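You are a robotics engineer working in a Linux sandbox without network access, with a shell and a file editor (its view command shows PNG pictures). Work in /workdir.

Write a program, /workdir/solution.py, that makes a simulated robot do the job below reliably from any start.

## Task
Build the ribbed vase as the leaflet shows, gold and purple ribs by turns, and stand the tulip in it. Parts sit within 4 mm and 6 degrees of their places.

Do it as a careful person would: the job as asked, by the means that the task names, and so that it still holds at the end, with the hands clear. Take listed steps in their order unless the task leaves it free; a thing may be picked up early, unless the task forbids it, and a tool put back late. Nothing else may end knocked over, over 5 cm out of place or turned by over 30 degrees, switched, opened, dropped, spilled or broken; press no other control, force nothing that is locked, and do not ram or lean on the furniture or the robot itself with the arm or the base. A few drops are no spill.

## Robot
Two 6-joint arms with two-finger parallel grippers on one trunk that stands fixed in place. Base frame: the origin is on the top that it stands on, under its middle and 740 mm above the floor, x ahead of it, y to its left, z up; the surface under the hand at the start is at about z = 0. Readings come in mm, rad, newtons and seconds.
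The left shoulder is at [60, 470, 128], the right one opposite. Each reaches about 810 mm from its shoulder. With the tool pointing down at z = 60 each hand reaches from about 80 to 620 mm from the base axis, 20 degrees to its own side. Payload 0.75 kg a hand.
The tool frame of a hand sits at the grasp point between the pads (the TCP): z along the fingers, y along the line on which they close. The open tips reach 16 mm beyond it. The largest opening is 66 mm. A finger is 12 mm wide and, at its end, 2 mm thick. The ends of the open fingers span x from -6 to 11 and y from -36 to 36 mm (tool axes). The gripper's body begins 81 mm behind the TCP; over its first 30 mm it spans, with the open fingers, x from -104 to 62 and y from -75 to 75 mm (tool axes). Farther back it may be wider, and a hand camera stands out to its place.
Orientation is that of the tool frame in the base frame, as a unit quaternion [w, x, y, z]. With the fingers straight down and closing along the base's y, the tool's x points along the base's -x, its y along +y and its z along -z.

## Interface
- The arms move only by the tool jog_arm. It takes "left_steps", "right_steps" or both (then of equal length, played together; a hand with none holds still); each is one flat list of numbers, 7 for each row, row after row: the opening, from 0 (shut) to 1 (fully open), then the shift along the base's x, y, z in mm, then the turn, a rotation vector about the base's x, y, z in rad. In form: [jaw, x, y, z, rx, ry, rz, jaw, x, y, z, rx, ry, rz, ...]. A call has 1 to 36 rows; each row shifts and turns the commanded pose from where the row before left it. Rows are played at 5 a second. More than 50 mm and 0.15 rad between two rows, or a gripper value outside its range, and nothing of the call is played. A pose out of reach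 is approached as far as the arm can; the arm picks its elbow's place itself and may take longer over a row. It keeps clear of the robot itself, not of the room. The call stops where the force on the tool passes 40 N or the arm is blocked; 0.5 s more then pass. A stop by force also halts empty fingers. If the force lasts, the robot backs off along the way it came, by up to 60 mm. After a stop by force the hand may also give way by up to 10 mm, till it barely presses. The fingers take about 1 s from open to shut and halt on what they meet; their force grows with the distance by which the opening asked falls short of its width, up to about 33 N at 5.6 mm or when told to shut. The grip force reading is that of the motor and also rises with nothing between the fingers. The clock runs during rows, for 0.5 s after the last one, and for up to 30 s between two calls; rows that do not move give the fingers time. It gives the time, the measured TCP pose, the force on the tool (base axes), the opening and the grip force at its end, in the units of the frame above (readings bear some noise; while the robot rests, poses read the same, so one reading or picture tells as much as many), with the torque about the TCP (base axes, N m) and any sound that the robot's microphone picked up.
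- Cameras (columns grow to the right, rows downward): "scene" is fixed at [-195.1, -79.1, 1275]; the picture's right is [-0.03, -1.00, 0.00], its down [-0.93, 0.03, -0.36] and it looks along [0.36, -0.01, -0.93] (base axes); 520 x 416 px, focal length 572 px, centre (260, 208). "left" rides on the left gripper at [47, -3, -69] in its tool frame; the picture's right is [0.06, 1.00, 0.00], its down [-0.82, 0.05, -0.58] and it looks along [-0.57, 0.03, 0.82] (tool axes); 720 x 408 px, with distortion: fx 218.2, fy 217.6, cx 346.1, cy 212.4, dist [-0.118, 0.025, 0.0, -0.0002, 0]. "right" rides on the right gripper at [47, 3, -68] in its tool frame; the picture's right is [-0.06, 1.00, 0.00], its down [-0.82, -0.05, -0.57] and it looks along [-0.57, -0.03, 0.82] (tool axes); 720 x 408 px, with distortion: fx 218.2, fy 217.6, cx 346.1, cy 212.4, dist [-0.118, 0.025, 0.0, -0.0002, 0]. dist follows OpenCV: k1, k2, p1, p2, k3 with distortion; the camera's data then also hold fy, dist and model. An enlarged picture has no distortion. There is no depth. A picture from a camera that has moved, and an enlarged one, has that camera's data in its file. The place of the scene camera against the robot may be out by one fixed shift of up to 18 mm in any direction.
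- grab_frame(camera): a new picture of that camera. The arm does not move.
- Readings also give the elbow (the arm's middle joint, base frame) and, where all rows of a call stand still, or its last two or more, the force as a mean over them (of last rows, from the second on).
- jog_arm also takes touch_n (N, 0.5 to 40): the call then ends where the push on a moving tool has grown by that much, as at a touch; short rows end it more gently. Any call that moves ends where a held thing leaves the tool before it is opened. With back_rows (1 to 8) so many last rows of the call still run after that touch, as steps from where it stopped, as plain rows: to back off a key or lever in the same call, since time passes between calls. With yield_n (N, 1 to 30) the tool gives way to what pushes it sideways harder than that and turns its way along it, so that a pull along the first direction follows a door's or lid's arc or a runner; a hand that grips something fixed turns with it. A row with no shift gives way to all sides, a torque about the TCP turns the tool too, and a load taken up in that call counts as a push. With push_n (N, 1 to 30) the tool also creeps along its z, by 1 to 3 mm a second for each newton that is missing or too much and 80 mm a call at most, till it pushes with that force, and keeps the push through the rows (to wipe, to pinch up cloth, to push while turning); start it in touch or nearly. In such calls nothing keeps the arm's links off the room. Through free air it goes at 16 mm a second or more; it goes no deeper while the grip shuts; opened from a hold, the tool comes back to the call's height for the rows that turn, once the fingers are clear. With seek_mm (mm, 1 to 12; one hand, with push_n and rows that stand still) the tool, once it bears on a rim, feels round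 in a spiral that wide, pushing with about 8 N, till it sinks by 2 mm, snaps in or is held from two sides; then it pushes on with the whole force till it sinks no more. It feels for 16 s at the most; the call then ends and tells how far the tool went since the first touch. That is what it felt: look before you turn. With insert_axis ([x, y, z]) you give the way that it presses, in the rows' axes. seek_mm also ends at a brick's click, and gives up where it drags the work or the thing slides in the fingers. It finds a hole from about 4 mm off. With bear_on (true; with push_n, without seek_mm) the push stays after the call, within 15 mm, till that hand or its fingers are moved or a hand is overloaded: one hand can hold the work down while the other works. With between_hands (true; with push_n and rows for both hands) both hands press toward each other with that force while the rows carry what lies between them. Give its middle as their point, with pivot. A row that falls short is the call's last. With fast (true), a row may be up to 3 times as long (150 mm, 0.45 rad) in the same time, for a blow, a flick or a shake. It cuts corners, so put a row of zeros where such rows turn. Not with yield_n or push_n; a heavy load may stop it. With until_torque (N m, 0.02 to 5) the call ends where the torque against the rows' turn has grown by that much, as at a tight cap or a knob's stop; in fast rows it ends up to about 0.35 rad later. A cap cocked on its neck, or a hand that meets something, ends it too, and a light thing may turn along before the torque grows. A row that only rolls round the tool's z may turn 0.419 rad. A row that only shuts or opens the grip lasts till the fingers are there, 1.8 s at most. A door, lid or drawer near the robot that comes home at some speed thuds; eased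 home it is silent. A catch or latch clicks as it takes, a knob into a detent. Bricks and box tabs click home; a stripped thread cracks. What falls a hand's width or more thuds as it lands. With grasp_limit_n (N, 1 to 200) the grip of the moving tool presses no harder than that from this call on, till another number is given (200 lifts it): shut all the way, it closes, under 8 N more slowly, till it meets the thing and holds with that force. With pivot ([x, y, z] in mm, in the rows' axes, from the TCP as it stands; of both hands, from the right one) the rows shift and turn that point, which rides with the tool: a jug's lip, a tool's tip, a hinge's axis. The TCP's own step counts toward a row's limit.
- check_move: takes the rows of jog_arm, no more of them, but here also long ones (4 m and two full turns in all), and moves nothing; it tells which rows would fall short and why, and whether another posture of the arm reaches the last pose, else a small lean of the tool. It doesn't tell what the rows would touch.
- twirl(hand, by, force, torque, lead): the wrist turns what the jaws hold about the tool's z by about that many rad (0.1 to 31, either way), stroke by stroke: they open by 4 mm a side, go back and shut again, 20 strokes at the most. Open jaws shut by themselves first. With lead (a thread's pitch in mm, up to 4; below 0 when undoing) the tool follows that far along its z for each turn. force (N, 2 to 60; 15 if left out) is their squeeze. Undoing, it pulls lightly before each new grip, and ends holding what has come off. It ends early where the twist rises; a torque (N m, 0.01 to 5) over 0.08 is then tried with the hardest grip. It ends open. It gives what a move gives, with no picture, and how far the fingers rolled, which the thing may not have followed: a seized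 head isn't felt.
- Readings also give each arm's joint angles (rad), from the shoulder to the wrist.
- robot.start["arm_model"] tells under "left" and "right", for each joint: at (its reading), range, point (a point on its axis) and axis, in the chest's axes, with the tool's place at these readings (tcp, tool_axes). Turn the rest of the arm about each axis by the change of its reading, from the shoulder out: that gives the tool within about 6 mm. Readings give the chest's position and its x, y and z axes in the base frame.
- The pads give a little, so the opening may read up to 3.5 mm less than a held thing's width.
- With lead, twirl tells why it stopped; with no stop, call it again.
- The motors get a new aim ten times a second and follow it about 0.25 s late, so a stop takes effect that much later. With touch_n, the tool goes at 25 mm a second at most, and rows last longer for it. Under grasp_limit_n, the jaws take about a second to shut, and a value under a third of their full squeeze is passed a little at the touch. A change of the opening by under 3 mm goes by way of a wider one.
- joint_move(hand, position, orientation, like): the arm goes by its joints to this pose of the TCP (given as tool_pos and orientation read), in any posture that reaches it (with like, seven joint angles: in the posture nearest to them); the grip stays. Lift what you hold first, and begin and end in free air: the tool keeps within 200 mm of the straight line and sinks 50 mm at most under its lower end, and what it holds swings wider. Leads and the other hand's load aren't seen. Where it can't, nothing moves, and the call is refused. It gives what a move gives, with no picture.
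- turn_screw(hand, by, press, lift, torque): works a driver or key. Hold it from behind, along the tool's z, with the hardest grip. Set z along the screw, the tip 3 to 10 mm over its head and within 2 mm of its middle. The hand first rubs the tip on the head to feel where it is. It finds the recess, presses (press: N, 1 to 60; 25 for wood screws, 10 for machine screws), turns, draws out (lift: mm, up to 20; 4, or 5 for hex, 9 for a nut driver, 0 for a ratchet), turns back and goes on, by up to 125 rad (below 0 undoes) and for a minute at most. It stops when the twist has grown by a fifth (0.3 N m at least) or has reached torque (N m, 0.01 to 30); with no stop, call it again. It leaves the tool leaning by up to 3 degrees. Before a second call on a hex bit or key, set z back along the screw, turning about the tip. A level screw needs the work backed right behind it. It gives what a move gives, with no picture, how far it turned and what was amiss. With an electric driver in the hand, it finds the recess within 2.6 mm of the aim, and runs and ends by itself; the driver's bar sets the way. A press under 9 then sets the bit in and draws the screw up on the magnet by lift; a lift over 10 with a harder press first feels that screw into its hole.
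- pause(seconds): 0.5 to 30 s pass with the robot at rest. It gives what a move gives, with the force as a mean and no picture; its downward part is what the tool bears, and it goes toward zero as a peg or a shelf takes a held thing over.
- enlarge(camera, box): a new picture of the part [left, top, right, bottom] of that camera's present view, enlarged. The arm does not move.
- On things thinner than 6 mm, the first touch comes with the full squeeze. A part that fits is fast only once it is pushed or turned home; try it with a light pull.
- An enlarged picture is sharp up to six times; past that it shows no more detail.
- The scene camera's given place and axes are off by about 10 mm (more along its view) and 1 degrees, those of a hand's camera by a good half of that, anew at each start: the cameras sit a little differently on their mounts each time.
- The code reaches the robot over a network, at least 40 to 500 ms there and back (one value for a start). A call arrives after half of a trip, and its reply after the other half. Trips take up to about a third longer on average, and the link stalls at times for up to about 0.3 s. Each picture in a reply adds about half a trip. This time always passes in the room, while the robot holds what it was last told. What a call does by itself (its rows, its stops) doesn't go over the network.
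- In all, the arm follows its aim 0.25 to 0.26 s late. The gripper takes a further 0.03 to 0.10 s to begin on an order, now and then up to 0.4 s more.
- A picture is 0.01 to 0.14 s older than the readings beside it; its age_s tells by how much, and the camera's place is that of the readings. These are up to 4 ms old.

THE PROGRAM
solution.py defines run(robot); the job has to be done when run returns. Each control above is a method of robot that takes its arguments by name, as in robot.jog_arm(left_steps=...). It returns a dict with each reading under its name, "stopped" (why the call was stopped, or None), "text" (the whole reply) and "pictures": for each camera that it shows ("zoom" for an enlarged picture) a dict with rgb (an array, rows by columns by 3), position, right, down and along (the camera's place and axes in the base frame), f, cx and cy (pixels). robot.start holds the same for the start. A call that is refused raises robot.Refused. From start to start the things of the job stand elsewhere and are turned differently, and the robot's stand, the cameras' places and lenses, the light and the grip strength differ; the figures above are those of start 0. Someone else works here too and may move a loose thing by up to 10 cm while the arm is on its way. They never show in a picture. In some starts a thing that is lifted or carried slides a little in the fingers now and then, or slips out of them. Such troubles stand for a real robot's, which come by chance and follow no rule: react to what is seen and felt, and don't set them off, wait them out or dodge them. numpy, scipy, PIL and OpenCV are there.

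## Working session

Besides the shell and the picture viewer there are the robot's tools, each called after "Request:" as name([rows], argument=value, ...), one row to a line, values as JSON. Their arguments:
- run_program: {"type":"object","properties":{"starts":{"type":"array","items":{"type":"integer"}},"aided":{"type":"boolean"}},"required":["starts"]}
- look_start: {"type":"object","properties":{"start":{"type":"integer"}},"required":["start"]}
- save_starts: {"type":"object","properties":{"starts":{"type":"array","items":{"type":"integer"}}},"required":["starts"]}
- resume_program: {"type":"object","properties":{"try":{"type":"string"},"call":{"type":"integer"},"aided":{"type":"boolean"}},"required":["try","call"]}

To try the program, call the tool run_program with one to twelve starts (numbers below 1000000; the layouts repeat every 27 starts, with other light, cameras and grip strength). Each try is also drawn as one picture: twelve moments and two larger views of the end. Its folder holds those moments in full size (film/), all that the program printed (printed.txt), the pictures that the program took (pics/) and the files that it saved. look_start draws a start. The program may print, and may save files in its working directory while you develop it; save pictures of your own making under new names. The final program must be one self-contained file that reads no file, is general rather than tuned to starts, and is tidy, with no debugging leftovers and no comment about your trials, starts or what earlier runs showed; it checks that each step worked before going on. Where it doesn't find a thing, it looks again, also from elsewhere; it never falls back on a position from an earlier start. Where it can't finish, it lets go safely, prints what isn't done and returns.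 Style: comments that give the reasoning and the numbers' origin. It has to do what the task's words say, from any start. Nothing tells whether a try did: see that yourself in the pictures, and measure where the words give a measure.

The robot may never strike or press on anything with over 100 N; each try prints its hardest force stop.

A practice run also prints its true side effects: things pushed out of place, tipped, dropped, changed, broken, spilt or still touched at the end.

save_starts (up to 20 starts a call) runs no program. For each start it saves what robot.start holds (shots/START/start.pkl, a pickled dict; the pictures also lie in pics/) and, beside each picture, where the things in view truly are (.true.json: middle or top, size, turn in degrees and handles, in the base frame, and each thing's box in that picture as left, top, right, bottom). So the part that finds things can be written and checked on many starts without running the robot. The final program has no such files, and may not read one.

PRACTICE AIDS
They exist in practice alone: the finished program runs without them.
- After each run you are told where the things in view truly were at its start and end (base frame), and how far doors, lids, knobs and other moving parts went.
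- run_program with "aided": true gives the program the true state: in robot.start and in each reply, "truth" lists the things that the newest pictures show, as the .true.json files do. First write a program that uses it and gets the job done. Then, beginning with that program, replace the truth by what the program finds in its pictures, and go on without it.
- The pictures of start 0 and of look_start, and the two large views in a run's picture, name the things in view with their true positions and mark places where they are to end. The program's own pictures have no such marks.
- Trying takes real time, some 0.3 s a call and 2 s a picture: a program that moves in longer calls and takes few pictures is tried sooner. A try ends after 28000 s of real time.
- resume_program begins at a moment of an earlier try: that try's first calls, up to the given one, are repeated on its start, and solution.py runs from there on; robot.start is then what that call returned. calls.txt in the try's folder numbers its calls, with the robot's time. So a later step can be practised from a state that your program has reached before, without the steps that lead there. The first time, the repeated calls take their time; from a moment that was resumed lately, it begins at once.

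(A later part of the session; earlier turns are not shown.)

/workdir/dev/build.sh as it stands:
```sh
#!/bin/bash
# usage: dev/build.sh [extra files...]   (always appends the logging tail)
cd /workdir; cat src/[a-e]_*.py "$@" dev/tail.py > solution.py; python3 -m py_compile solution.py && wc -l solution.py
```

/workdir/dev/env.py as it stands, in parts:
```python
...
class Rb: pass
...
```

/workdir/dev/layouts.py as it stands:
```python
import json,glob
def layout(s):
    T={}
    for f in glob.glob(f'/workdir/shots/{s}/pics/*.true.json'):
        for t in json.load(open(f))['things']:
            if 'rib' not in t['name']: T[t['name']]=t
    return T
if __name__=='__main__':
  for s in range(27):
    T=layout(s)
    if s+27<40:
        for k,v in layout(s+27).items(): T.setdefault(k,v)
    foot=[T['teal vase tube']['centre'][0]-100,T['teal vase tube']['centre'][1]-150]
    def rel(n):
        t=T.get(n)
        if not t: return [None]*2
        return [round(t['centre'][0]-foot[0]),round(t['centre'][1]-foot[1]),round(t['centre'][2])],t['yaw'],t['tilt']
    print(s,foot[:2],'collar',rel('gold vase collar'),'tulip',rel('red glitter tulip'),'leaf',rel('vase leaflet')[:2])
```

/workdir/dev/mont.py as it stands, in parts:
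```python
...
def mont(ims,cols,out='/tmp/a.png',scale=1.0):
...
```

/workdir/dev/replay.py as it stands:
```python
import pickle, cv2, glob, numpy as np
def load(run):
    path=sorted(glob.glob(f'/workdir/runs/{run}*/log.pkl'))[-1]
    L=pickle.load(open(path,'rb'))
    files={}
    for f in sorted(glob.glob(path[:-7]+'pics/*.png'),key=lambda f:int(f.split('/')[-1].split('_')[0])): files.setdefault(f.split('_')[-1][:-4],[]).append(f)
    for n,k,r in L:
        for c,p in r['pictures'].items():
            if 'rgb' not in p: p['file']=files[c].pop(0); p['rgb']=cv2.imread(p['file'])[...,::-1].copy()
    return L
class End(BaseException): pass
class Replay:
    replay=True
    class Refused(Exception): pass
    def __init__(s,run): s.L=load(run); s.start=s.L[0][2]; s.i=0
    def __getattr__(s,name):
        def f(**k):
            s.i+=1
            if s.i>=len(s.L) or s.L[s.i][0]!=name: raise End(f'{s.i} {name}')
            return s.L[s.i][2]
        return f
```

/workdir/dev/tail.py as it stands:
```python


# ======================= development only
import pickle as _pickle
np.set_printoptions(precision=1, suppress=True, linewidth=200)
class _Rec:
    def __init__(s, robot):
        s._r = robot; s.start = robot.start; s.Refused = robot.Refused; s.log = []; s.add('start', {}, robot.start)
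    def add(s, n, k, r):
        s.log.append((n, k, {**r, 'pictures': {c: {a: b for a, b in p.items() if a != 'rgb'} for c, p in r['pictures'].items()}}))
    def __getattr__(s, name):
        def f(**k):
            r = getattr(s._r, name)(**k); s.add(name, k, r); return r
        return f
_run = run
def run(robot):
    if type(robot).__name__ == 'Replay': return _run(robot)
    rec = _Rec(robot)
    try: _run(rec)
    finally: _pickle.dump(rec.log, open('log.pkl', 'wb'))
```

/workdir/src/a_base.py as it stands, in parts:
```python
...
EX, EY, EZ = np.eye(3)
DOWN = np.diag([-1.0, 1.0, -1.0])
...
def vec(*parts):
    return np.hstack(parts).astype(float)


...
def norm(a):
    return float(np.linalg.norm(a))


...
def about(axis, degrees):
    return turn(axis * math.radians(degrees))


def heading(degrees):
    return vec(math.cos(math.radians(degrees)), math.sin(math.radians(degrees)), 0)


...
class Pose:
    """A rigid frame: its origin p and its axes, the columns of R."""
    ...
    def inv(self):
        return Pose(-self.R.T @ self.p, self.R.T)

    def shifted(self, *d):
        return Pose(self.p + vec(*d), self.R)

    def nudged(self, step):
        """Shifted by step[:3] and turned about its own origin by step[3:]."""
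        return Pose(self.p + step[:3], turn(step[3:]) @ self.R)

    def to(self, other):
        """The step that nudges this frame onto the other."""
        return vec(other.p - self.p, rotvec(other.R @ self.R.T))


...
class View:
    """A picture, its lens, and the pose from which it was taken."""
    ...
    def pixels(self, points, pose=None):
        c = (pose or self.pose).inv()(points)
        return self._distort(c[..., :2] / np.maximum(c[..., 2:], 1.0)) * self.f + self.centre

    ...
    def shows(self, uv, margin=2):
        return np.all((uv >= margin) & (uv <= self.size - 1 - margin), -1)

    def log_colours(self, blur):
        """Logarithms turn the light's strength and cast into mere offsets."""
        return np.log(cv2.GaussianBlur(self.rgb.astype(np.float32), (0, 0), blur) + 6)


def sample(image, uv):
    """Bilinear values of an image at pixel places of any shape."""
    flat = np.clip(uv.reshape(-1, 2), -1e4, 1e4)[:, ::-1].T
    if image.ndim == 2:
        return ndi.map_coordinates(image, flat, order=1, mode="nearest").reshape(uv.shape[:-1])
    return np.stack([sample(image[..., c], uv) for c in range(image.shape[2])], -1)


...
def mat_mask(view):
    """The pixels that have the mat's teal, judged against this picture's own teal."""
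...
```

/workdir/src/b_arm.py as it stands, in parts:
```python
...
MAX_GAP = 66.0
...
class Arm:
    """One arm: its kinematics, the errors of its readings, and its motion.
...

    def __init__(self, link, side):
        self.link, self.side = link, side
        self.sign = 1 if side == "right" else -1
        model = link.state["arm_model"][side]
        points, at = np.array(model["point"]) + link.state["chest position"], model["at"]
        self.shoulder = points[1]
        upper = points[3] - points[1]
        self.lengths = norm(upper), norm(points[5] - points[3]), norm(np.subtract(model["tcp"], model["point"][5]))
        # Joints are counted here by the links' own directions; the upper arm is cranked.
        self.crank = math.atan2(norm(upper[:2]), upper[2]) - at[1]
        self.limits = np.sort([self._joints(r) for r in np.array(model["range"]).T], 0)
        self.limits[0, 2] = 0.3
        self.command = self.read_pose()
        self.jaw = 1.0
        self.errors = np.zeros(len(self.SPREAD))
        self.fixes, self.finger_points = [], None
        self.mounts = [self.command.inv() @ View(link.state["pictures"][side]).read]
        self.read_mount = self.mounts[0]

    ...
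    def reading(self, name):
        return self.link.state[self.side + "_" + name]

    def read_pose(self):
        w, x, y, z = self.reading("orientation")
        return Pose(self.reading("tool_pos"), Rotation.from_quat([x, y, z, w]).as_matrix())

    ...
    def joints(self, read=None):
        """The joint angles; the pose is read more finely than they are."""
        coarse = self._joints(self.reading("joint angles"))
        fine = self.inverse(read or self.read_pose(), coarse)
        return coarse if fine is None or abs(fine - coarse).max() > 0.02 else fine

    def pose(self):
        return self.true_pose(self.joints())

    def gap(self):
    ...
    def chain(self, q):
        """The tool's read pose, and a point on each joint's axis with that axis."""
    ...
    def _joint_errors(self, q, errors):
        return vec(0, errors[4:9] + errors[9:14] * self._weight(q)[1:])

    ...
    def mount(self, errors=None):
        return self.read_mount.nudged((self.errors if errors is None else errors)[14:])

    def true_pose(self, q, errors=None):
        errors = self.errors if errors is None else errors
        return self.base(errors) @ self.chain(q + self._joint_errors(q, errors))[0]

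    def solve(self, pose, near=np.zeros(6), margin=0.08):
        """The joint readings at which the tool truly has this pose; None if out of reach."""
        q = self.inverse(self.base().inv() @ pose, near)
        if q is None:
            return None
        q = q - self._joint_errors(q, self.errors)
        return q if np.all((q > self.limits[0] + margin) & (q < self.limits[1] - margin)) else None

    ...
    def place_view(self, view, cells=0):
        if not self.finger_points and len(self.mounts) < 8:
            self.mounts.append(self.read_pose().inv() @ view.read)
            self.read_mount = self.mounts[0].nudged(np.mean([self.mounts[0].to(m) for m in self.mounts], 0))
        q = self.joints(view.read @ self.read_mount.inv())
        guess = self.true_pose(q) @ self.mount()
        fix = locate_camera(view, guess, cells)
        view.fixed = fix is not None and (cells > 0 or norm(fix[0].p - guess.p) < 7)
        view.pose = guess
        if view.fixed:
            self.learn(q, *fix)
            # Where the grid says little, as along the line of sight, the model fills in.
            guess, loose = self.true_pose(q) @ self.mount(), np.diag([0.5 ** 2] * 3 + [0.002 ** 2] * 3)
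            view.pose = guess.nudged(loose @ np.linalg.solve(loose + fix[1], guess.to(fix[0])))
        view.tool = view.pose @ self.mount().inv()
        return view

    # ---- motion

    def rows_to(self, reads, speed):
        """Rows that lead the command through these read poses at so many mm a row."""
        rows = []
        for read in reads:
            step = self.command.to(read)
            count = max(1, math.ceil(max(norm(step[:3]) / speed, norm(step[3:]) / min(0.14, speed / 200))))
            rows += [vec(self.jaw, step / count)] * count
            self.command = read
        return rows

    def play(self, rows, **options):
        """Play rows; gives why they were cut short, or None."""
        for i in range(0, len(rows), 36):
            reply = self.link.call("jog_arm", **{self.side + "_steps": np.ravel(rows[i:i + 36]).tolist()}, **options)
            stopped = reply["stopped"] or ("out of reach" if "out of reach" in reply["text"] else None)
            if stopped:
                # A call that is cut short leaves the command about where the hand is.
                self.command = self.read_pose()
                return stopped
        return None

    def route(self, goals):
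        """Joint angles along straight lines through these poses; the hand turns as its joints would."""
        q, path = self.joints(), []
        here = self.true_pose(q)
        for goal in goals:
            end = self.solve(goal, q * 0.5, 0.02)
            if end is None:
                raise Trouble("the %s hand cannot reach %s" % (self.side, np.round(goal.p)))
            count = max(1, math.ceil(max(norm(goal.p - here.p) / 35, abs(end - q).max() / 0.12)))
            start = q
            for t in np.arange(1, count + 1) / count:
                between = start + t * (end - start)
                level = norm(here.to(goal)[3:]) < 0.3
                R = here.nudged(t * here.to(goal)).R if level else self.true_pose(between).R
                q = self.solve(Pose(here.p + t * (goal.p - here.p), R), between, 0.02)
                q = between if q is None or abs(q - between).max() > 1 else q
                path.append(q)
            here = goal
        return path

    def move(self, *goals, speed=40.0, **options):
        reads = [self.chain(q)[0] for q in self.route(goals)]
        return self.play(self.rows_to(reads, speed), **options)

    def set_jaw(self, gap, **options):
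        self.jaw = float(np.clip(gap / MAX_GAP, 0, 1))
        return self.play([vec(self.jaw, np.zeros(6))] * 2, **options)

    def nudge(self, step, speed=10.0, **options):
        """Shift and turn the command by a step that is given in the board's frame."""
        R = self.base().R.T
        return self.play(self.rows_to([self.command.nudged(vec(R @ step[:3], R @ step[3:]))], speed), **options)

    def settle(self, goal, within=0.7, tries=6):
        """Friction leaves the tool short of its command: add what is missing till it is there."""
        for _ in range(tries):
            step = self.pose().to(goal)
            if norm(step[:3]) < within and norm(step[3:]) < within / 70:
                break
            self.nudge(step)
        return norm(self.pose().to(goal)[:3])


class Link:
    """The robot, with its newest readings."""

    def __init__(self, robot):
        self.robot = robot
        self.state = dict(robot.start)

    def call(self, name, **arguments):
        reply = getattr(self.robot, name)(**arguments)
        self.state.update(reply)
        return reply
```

Request:
resume_program(try="011_start2", call=41, aided=true)

```text
start 2: the program ran to its end; ended at 201 s after 42 calls; force stops 0; side effects: vase rib is still touched; picture: runs/012_start2/film.png
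truly, at the start (base frame, mm): gold vase rib middle [180.0, 85.0, 84.0], turned -180.0 degrees; purple vase rib middle [180.0, -185.0, 84.0], turned -180.0 degrees; gold vase rib middle [190.0, 140.0, 84.0], turned 0.0 degrees; purple vase rib middle [190.0, -240.0, 84.0], turned 0.0 degrees; gold vase rib middle [180.0, 195.0, 84.0], turned -180.0 degrees; purple vase rib middle [180.0, -295.0, 84.0], turned -180.0 degrees; teal vase tube middle [315.0, 100.0, 87.0], turned -90.0 degrees; gold vase collar middle [96.0, -304.0, 14.0], turned -170.0 degrees; red glitter tulip middle [358.0, -171.0, 19.0], turned -9.0 degrees; marble vase foot middle [215.0, -50.0, 19.0], turned -90.0 degrees; teal project board middle [240.0, -50.0, 22.0], turned -90.0 degrees; vase leaflet middle [510.0, -50.0, 133.0], turned -90.0 degrees
truly, at the end (base frame, mm): gold vase rib middle [179.0, 81.0, 84.0], turned -180.0 degrees; purple vase rib middle [179.0, -80.0, 115.0], turned -149.0 degrees; gold vase rib middle [189.0, 136.0, 84.0], turned 0.0 degrees; purple vase rib middle [190.0, -244.0, 84.0], turned 0.0 degrees; gold vase rib middle [179.0, 191.0, 84.0], turned -180.0 degrees; purple vase rib middle [180.0, -298.0, 84.0], turned -180.0 degrees; teal vase tube middle [314.0, 97.0, 87.0], turned -90.0 degrees; gold vase collar middle [96.0, -307.0, 14.0], turned -170.0 degrees; red glitter tulip middle [358.0, -174.0, 19.0], turned -9.0 degrees; marble vase foot middle [214.0, -55.0, 19.0], turned -88.0 degrees; teal project board middle [239.0, -54.0, 22.0], turned -90.0 degrees; vase leaflet middle [510.0, -50.0, 133.0], turned -90.0 degrees
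/workdir/runs/012_start2 True
(0, 2.5) [0.5 2.5 3.5] [ 0.  -0.2  0.1] [1.0, 2.0, 5.4] 58.3 [-34. -23. 106.] 0 [-0.5  0.5 -0.5]
   seek [ 4.5  4.  -1. ] [-0.   1.  -0.3] [5.9, -1.6, 12.1] 75.8 [-38. -28. 103.] 2 [-0.2  1.2  1.1]
     None 
   up [16.4  3.1 17.7] [ 1.5 -1.4 -0. ] [-0.8, -4.1, -5.4] 77.9 [-47. -30. 122.] 3 [-0.1  1.3  1.2]
(-3, 0) [-1.4 -0.8  2.7] [ 0.1 -0.2  0.1] [-1.4, -1.9, 2.3] 83.5 [-34. -20. 107.] 1 [-0.1  1.3  1.3]
   seek [  0.5  -5.1 -16.8] [ 1.  -0.4 -0.6] [1.9, 8.0, 9.6] 98.7 [-38. -16.  88.] 3 [-0.3  1.3  1.8]
     stopped in row 5 (right hand): it sank and bears again, or is held from two sides; the commanded pose is now the measured one 
   up [ 2.4 -2.4  9.6] [ 1.9 -1.3 -0.6] [0.4, -0.9, -6.6] 100.8 [-38. -18. 115.] 2 [-0.   1.5  2.3]
(3, -3) [ 2.6 -4.3  9.9] [-0.6  0.7  0. ] [1.5, 4.0, 5.0] 106.3 [-40. -20. 115.] 2 [-0.1  0.8  2.2]
   seek [ -0.2   2.4 -17.7] [-1.8  1.6  0.3] [-1.0, -3.4, 6.9] 125.7 [-34. -27.  88.] 4 [-0.2  1.6  3. ]
     None 
   up [ 6.6 10.2 -1.4] [ 1.1 -1.2  0.3] [-0.3, -1.6, -6.6] 127.7 [-35. -32. 104.] 2 [0.1 1.4 2.3]
(0, -4) [ 0.7 -3.5  3.9] [-0.1 -0.5  0. ] [-1.1, 0.2, 3.9] 133.3 [-37. -19. 109.] 1 [0.3 1.4 2.1]
   seek [ 1.9 -0.6 -4.4] [-0.4  0.6 -0.1] [4.5, -2.6, 12.0] 151.0 [-38. -23. 103.] 1 [0.5 1.  4.5]
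     None 
   up [11.5  0.5 13.9] [ 1.4 -1.6 -0. ] [-0.5, -2.6, -5.3] 153.1 [-45. -25. 121.] 2 [0.8 0.6 3.9]
(-3, 3) [-4.1  3.5  5.8] [ 0.1  0.5 -0.3] [2.6, 7.7, 3.6] 158.0 [-31. -23. 113.] 1 [0.6 1.1 4.2]
   seek [-8.9  9.1 -6.1] [-1.7  2.  -0.7] [3.4, 11.8, 11.6] 176.3 [-24. -29. 103.] 5 [0.2 1.8 6.4]
     None 
   up [ 0.7 18.3 11.3] [ 1.  -0.8 -0.6] [-0.3, -0.8, -6.9] 178.4 [-27. -36. 120.] 1 [0.6 0.8 5.6]
(5, 0) [4.9 0.7 4.5] [0.1 0.2 0.3] [1.6, 1.5, 4.9] 184.0 [-40. -24. 113.] 0 [0.3 0.2 5.5]
   seek [  1.9   3.9 -20.9] [-1.7  1.5  1. ] [-0.8, -1.1, 0.4] 198.9 [-36. -29.  88.] 2 [0.6 0.8 6.2]
     stopped in row 5 (right hand): it sank and bears again, or is held from two sides; the commanded pose is now the measured one 
   up [4.2 6.9 5.8] [-0.4  0.1  1.1] [-0.6, 0.5, -8.3] 200.9 [-36. -30. 115.] 1 [0.6 0.5 6.3]
```

```bash
cd /workdir; cat runs/012*/printed.txt
```

```text
/workdir/runs/012_start2 True
(0, 2.5) [0.5 2.5 3.5] [ 0.  -0.2  0.1] [1.0, 2.0, 5.4] 58.3 [-34. -23. 106.] 0 [-0.5  0.5 -0.5]
   seek [ 4.5  4.  -1. ] [-0.   1.  -0.3] [5.9, -1.6, 12.1] 75.8 [-38. -28. 103.] 2 [-0.2  1.2  1.1]
     None 
   up [16.4  3.1 17.7] [ 1.5 -1.4 -0. ] [-0.8, -4.1, -5.4] 77.9 [-47. -30. 122.] 3 [-0.1  1.3  1.2]
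(-3, 0) [-1.4 -0.8  2.7] [ 0.1 -0.2  0.1] [-1.4, -1.9, 2.3] 83.5 [-34. -20. 107.] 1 [-0.1  1.3  1.3]
   seek [  0.5  -5.1 -16.8] [ 1.  -0.4 -0.6] [1.9, 8.0, 9.6] 98.7 [-38. -16.  88.] 3 [-0.3  1.3  1.8]
     stopped in row 5 (right hand): it sank and bears again, or is held from two sides; the commanded pose is now the measured one 
   up [ 2.4 -2.4  9.6] [ 1.9 -1.3 -0.6] [0.4, -0.9, -6.6] 100.8 [-38. -18. 115.] 2 [-0.   1.5  2.3]
(3, -3) [ 2.6 -4.3  9.9] [-0.6  0.7  0. ] [1.5, 4.0, 5.0] 106.3 [-40. -20. 115.] 2 [-0.1  0.8  2.2]
   seek [ -0.2   2.4 -17.7] [-1.8  1.6  0.3] [-1.0, -3.4, 6.9] 125.7 [-34. -27.  88.] 4 [-0.2  1.6  3. ]
     None 
   up [ 6.6 10.2 -1.4] [ 1.1 -1.2  0.3] [-0.3, -1.6, -6.6] 127.7 [-35. -32. 104.] 2 [0.1 1.4 2.3]
(0, -4) [ 0.7 -3.5  3.9] [-0.1 -0.5  0. ] [-1.1, 0.2, 3.9] 133.3 [-37. -19. 109.] 1 [0.3 1.4 2.1]
   seek [ 1.9 -0.6 -4.4] [-0.4  0.6 -0.1] [4.5, -2.6, 12.0] 151.0 [-38. -23. 103.] 1 [0.5 1.  4.5]
     None 
   up [11.5  0.5 13.9] [ 1.4 -1.6 -0. ] [-0.5, -2.6, -5.3] 153.1 [-45. -25. 121.] 2 [0.8 0.6 3.9]
(-3, 3) [-4.1  3.5  5.8] [ 0.1  0.5 -0.3] [2.6, 7.7, 3.6] 158.0 [-31. -23. 113.] 1 [0.6 1.1 4.2]
   seek [-8.9  9.1 -6.1] [-1.7  2.  -0.7] [3.4, 11.8, 11.6] 176.3 [-24. -29. 103.] 5 [0.2 1.8 6.4]
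     None 
   up [ 0.7 18.3 11.3] [ 1.  -0.8 -0.6] [-0.3, -0.8, -6.9] 178.4 [-27. -36. 120.] 1 [0.6 0.8 5.6]
(5, 0) [4.9 0.7 4.5] [0.1 0.2 0.3] [1.6, 1.5, 4.9] 184.0 [-40. -24. 113.] 0 [0.3 0.2 5.5]
   seek [  1.9   3.9 -20.9] [-1.7  1.5  1. ] [-0.8, -1.1, 0.4] 198.9 [-36. -29.  88.] 2 [0.6 0.8 6.2]
     stopped in row 5 (right hand): it sank and bears again, or is held from two sides; the commanded pose is now the measured one 
   up [4.2 6.9 5.8] [-0.4  0.1  1.1] [-0.6, 0.5, -8.3] 200.9 [-36. -30. 115.] 1 [0.6 0.5 6.3]
```

```bash
cd /workdir; cat > /tmp/f.py <<'E'
exec(open('/workdir/dev/env.py').read())
from layouts import layout
VS={}
for s in range(40):
    st=pickle.load(open(f'shots/{s}/start.pkl','rb')); rb=Rb(); rb.start=st; link=Link(rb)
    T=layout(s); F=np.array(T['teal vase tube']['centre'])-[100,150,87]
    for h in ('left','right'):
        a=Arm(link,h); a.errors[:2]=-F[:2]
        v=a.place_view(View(st['pictures'][h]),1)
        if v.fixed: VS[s,h]=(st['pictures'][h],v.pose.p,v.pose.R,F)
pickle.dump(VS,open('/tmp/vs.pkl','wb')); print(len(VS))
mont([VS[k][0]['rgb'][:260,:,::-1] for k in VS if k[1]=='right'],5,scale=.55)
E
python3 /tmp/f.py
```

```text
77
```

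View /tmp/a.png

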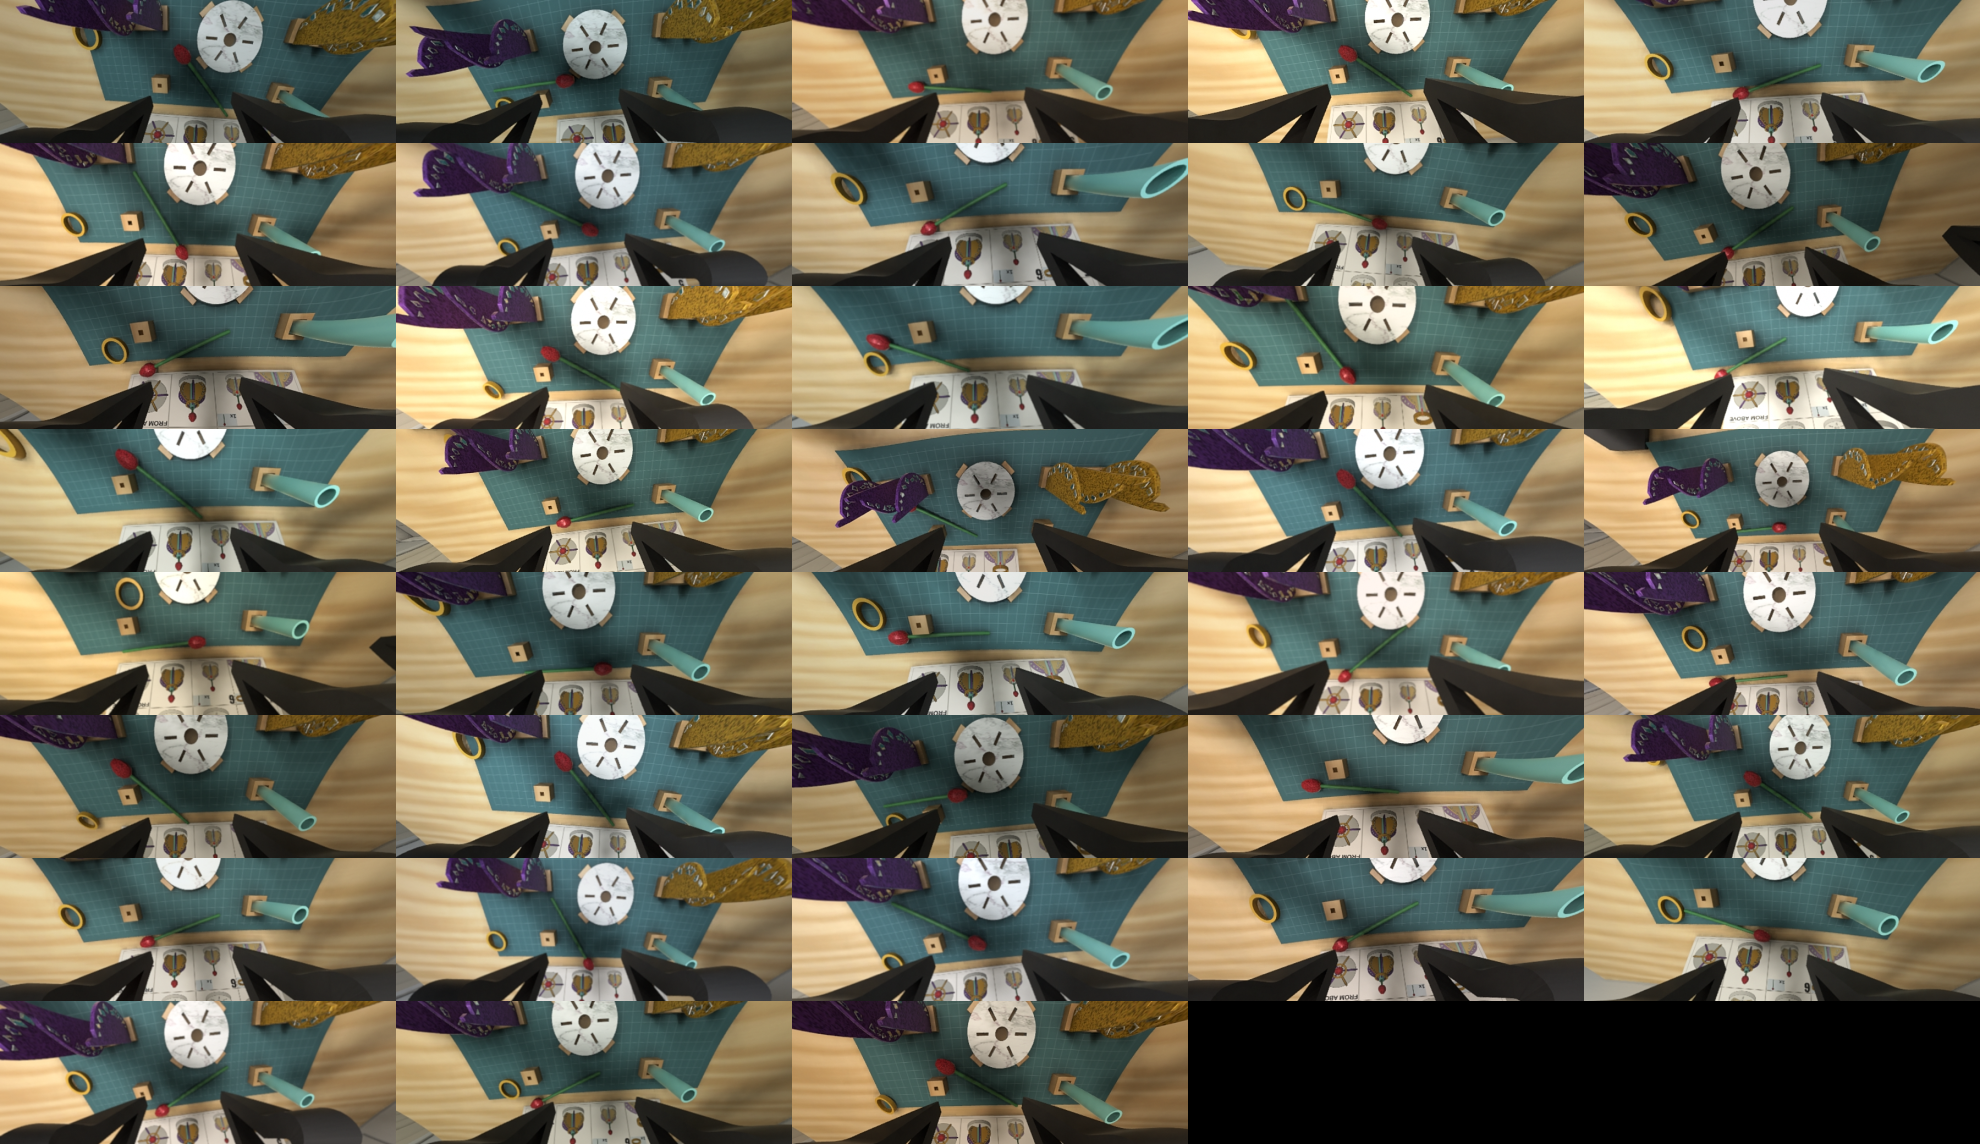

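```bash
cd /workdir; cat > /tmp/g.py <<'E'
exec(open('/workdir/dev/env.py').read())
from layouts import layout
VS=pickle.load(open('/tmp/vs.pkl','rb'))
C={}
rng=np.random.default_rng(0)
for (s,h),(pic,p,R,F) in VS.items():
    v=View(pic); v.pose=Pose(p,R); g=v.log_colours(.7); m=mat_mask(v); ref=np.median(g[m],0); g=g-ref
    f=np.stack([g[...,0]-g[...,1],g[...,2]-g[...,1],g[...,1]],-1)
    T=layout(s)
    def add(n,pts):
        uv=v.pixels(pts); ok=v.shows(uv)&(uv[:,1]<150)&(v.pose.inv()(pts)[:,2]>20)
        if ok.sum()>10: C.setdefault(n,[]).append(sample(f,uv[ok]))
    N=60; U=lambda a,b:rng.uniform(a,b,N)
    C.setdefault('mat',[]).append(f[m][::200])
    add('gold',np.stack([U(-40,-15),0*U(0,1)+135,U(40,100)],1)); add('purple',np.stack([U(-40,-15),0*U(0,1)-135,U(40,100)],1))
    add('tube',np.stack([U(96,104),U(146,154),U(60,150)],1))
    add('foot',np.stack([U(-55,55),U(-8,8),0*U(0,1)+30],1))
    add('block',np.stack([U(82,88),U(-152,-128),0*U(0,1)+43],1))
    add('table',np.stack([U(-50,200),U(345,400)*(1 if h=='left' else -1),0*U(0,1)],1))
    c=T['gold vase collar']; a=U(0,7)
    if c['tilt']==0: add('collar',c['centre']-F+np.stack([26.5*np.cos(a),26.5*np.sin(a),0*a+6.5],1))
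    t=T['red glitter tulip']
    best=None
    for d in (0,90,180,270):
        u=heading(t['yaw']+d); uv=v.pixels(t['centre']-F+u*88+[0,0,6]); r=sample(f,uv[None])[0,0]
        if best is None or r>best[0]: best=(r,d,u)
    if best[0]>1.3:
        u=best[2]; C.setdefault('d',[]).append(np.array([[best[1]]*3]))
        add('head',t['centre']-F+u*88+[0,0,6]+np.stack([U(-8,8),U(-8,8),U(-3,3)],1))
        k=U(-100,50)[:,None]; add('stem',t['centre']-F+(u+[0,0,.07])*k)
for n,l in C.items():
    a=np.concatenate(l); print(n,len(a),np.round(np.percentile(a,[5,25,50,75,95],axis=0).T,2).tolist())
im=np.full((700,900,3),255,np.uint8); col=dict(mat=(128,128,0),gold=(0,120,170),purple=(160,0,160),tube=(200,255,0),foot=(0,0,0),block=(100,100,255),table=(150,150,150),collar=(0,220,255),head=(0,0,255),stem=(0,200,0))
for n in col:
    for x in np.concatenate(C[n])[:2000]: cv2.circle(im,(int(200+x[0]*280),int(400-x[1]*280)),1,col[n],-1)
for k in np.arange(-1,3,.5):
    cv2.line(im,(int(200+k*280),0),(int(200+k*280),700),(200,200,200)); cv2.putText(im,str(k),(int(200+k*280),12),0,.4,(0,0,0)); cv2.line(im,(0,int(400-k*280)),(900,int(400-k*280)),(200,200,200)); cv2.putText(im,str(k),(0,int(400-k*280)),0,.4,(0,0,0))
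cv2.imwrite('/tmp/a.png',im)
E
python3 /tmp/g.py
```

```text
mat 18471 [[-0.03, -0.02, -0.0, 0.02, 0.05], [-0.05, -0.01, 0.0, 0.0, 0.01], [-0.44, -0.14, 0.0, 0.11, 0.27]]
gold 1911 [[0.59, 0.61, 0.64, 0.67, 0.7], [-1.11, -1.0, -0.94, -0.87, -0.76], [-0.58, -0.47, -0.32, 0.01, 0.11]]
foot 2968 [[0.31, 0.33, 0.34, 0.36, 0.51], [-0.24, -0.05, -0.03, -0.02, 0.01], [-0.42, 0.4, 0.74, 0.85, 0.95]]
block 3111 [[0.41, 0.5, 0.52, 0.53, 0.54], [-0.35, -0.33, -0.31, -0.3, -0.25], [0.15, 0.36, 0.49, 0.62, 0.73]]
table 2781 [[0.42, 0.47, 0.49, 0.51, 0.87], [-0.37, -0.33, -0.3, -0.27, 0.6], [-0.99, 0.39, 0.51, 0.69, 0.82]]
d 38 [[270.0, 270.0, 270.0, 270.0, 270.0], [270.0, 270.0, 270.0, 270.0, 270.0], [270.0, 270.0, 270.0, 270.0, 270.0]]
head 1722 [[1.22, 1.34, 1.4, 1.44, 1.51], [0.01, 0.04, 0.05, 0.07, 0.09], [-1.22, -1.0, -0.91, -0.78, -0.51]]
stem 1177 [[-0.12, -0.1, -0.07, -0.04, 0.0], [-0.47, -0.44, -0.42, -0.4, -0.35], [-0.47, -0.29, -0.09, 0.13, 0.3]]
purple 1479 [[0.52, 0.6, 0.66, 0.72, 0.78], [0.23, 0.34, 0.43, 0.52, 0.58], [-1.01, -0.91, -0.79, -0.67, -0.59]]
collar 1254 [[0.35, 0.53, 0.55, 0.57, 0.78], [-0.88, -0.8, -0.75, -0.68, 0.36], [-1.0, 0.47, 0.56, 0.63, 0.67]]
tube 2354 [[-0.05, -0.03, -0.01, 0.02, 0.16], [-0.18, -0.16, -0.11, -0.08, -0.07], [-0.12, -0.05, 0.25, 0.45, 0.55]]
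```

View /tmp/a.png

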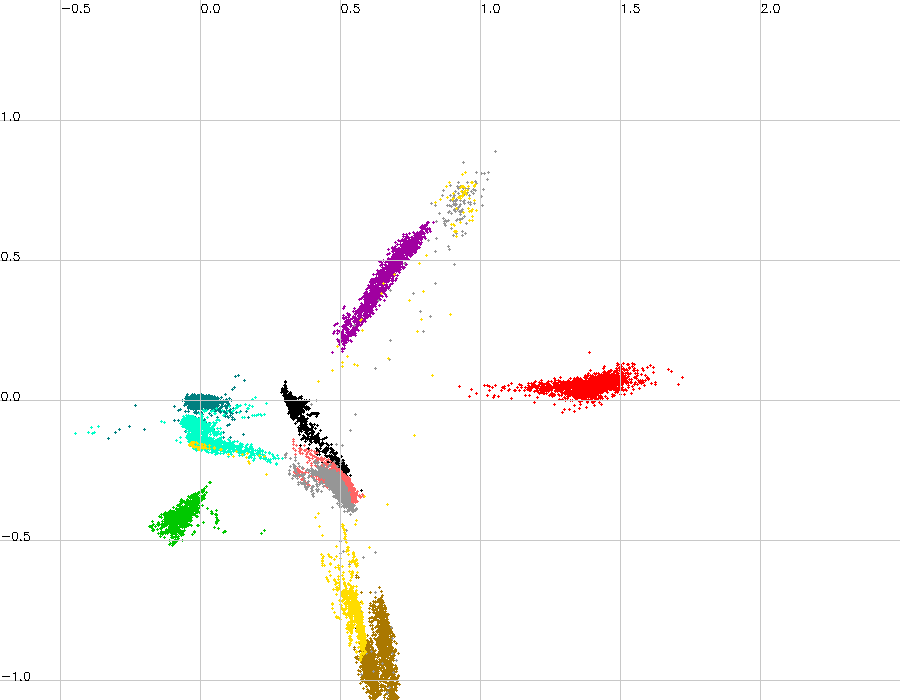

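```bash
cd /workdir; python3 - <<'E'
s=open('src/b_arm.py').read()
a=s.index("    # ---- motion"); b=s.index("class Link:")
new='''    # ---- motion

    def efforts(self):
        """The motors' torques beyond gravity: the force reading is reckoned at the wrist."""
        _, points, axes = self.chain(self.joints())
        lever = (points[3] - points) / 1000
        return -(axes * (self.reading("torque") + np.cross(lever, self.reading("wrist_force")))).sum(1)

    def rows_along(self, path):
        """One row for each set of joint angles; each joint is led by what its friction takes."""
        q, lead = self.joints(), self.efforts() / self.SERVO
        last, rows = self.chain(q + lead)[0], []
        back, forth = self.friction / self.SERVO
        lead = np.clip(lead, back, forth)
        for ahead in path:
            lead = np.where(ahead - q > 3e-4, forth, np.where(ahead - q < -3e-4, back, lead))
            aim = self.chain(ahead + lead)[0]
            rows.append(vec(self.jaw, last.to(aim)))
            q, last = ahead, aim
        return rows

    def play(self, rows, **options):
        """Play rows; gives why they were cut short, or None."""
        for i in range(0, len(rows), 36):
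            reply = self.link.call("jog_arm", **{self.side + "_steps": np.ravel(rows[i:i + 36]).tolist()}, **options)
            stopped = reply["stopped"] or ("out of reach" if "out of reach" in reply["text"] else None)
            if stopped:
                return stopped
        return None

    def set_jaw(self, gap, **options):
        self.jaw = float(np.clip(gap / MAX_GAP, 0, 1))
        return self.play([vec(self.jaw, np.zeros(6))] * 2, **options)

    def sweep(self, corners, speed=32.0):
        """Joint angles, row by row, through these corners; slow at the end, still at each corner."""
        q, path = self.joints(), []
        for corner in corners:
            count = math.ceil(max(self.travel(q, corner) / speed, abs(corner - q)[1:].sum() / 0.2, 1))
            probe = [self.chain(q + t * (corner - q))[0] for t in np.linspace(0, 1, count + 1)]
            count = math.ceil(count * max(1, *(norm(a.to(b)[3:]) / 0.115 for a, b in zip(probe, probe[1:]))))
            steps = np.cumsum(vec(0.5, np.ones(count), 0.4))
            path += [q + t * (corner - q) for t in steps / steps[-1]] + [corner]
            q = corner
        return path[:-1]

    @staticmethod
    def travel(q0, q1):
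        """About how far the hand moves between two postures, from each joint's lever in mm."""
        return np.linalg.norm((q1 - q0) * vec(520, 480, 400, 260, 260, 110), axis=-1)

    def line(self, goal, speed):
        """Joint angles, row by row, that take the tool straight to a pose near by."""
        q, here = self.joints(), self.pose()
        step = here.to(goal)
        count = max(1, math.ceil(max(norm(step[:3]), 200 * norm(step[3:])) / speed))
        path = []
        for t in np.arange(1, count + 1) / count:
            q = self.toward(q, here.nudged(t * step))
            path.append(q)
        return path

    def toward(self, q, goal, point=None):
        """Joint angles near q for a tool pose.

        With a point (tool axes) that matters most, the base joint rests if the wrist can do
        its share: the base's friction is the one that the readings tell least well."""
        start, free = q, np.ones(6, bool)
        for _ in range(4):
            tool, points, axes = self.chain(q + self._joint_errors(q, self.errors))
            base, here = self.base(), self.pose(q)
            spot = np.zeros(3) if point is None else point
            J = np.hstack([np.cross(axes, tool(spot) - points) @ base.R.T, 30 * axes @ base.R.T]).T
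            miss = vec(goal(spot) - here(spot), 30 * here.to(goal)[3:])
            q = q + np.linalg.solve((J * free).T @ (J * free) + 10 * np.eye(6), (J * free).T @ miss)
            if point is not None and free[0] and abs(q - start)[0] < 0.006:
                free[0], q[0] = False, start[0]
        return q

    def glide(self, goal, speed=12.0, **options):
        return self.play(self.rows_along(self.line(goal, speed)), **options)

    def settle(self, goal, point=np.zeros(3), within=0.5, tries=5):
        """Bring a point of the tool to its place in that pose; gives what is still missing."""
        for _ in range(tries):
            miss = goal(point) - self.pose()(point)
            if norm(miss * [1, 1, 0.4]) < within:
                break
            q = self.joints()
            count = math.ceil(norm(miss) / 5)
            self.play(self.rows_along(np.linspace(q, self.toward(q, goal, point), count + 1)[1:]))
        return goal(point) - self.pose()(point)


'''
s=s[:a]+new+s[b:]
s=s.replace('''        self.command = self.read_pose()
        self.jaw = 1.0
''','''        self.jaw = 1.0
        self.friction = np.array([[-0.25, -2.0, -1.45, -0.08, -0.28, -0.01], [0.25, 1.25, 1.1, 0.08, 0.28, 0.01]])
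        self.last_fix = None
''').replace("self.mounts = [self.command.inv()","self.mounts = [self.read_pose().inv()")
s=s.replace('''    def __init__(self, link, side):
        self.link''','''    # The motors' stiffness in N m per rad, from how the readings of force and pose go together.
    SERVO = vec(43, 125, 135, 10.4, 37, 30)

    def __init__(self, link, side):
        self.link''')
s=s.replace('''    def pose(self):
        return self.true_pose(self.joints())
''','''    def pose(self, q=None):
        """The tool's true pose; near the last fix on the grid, that fix mends what the model missed."""
        q = self.joints() if q is None else q
        pose = self.true_pose(q)
        if self.last_fix is not None:
            there, mend = self.last_fix
            pose = pose @ Pose().nudged(mend * math.exp(-(self.travel(q, there) / 200) ** 2))
        return pose
''')
s=s.replace('''            view.pose = guess.nudged(loose @ np.linalg.solve(loose + fix[1], guess.to(fix[0])))
        view.tool = view.pose @ self.mount().inv()
''','''            seen = guess.nudged(loose @ np.linalg.solve(loose + fix[1], guess.to(fix[0])))
            self.last_fix = q, Pose().to(self.true_pose(q).inv() @ seen @ self.mount().inv())
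        view.tool = self.pose(q)
        view.pose = view.tool @ self.mount()
''').replace("        view.pose = guess\n","")
open('src/b_arm.py','w').write(s)
E
cat > dev/p0.py <<'E'


def hand_pose(p, yaw=0.0, tilt=0.0, roll=0.0):
    """Fingers down, the camera on the side that faces away from `yaw`; tilt swings the tips toward yaw."""
    return Pose(p, about(EZ, yaw) @ about(EY, -tilt) @ about(EX, roll) @ DOWN)

def go(arm, *poses):
    return arm.play(arm.rows_along(arm.sweep([arm.solve(p) for p in poses])))
E
cat > dev/p5.py <<'E'
def run(robot):
    link = Link(robot); rng = np.random.default_rng(0)
    L, R = arms = [Arm(link, "left"), Arm(link, "right")]
    for a in arms: a.errors[:2] = [-250, 60]
    go(L, hand_pose((60, 280, 260), -45))
    tip = vec(0, 0, 80); E = []
    for k in range(8):
        g = hand_pose((rng.uniform(-30, 30), rng.uniform(-150, 0), 250), rng.uniform(-120, 120), rng.uniform(-15, 15))
        if R.solve(g) is None: continue
        go(R, g); out = [R.pose()(tip) - g(tip)]
        g = g.shifted(8, -8, -18)
        R.glide(g, 6); out.append(R.pose()(tip) - g(tip))
        for i in range(3): R.settle(g, tip, 0.1, 1); out.append(R.pose()(tip) - g(tip))
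        g = g.shifted(0, 0, -6); R.glide(g, 2); out.append(R.pose()(tip) - g(tip))
        g = g.shifted(0, 0, 20); R.glide(g, 4); out.append(R.pose()(tip) - g(tip))
        print(*out); E.append(out)
    print('rms', *np.sqrt(np.mean(np.square(E), 0)))
    r = link.call('jog_arm', right_steps=[1, 0, 0, 0, 0, 0, 0] * 3)
    for i in range(5):
        r = link.call('jog_arm', right_steps=[1, 0, 0, 0, 0, 0, 0] * 2); print(r['right_wrist_force'], r.get('right_mean force'), r['right_torque'])
E
dev/build.sh dev/p0.py dev/p5.py
```

```text
661 solution.py
```

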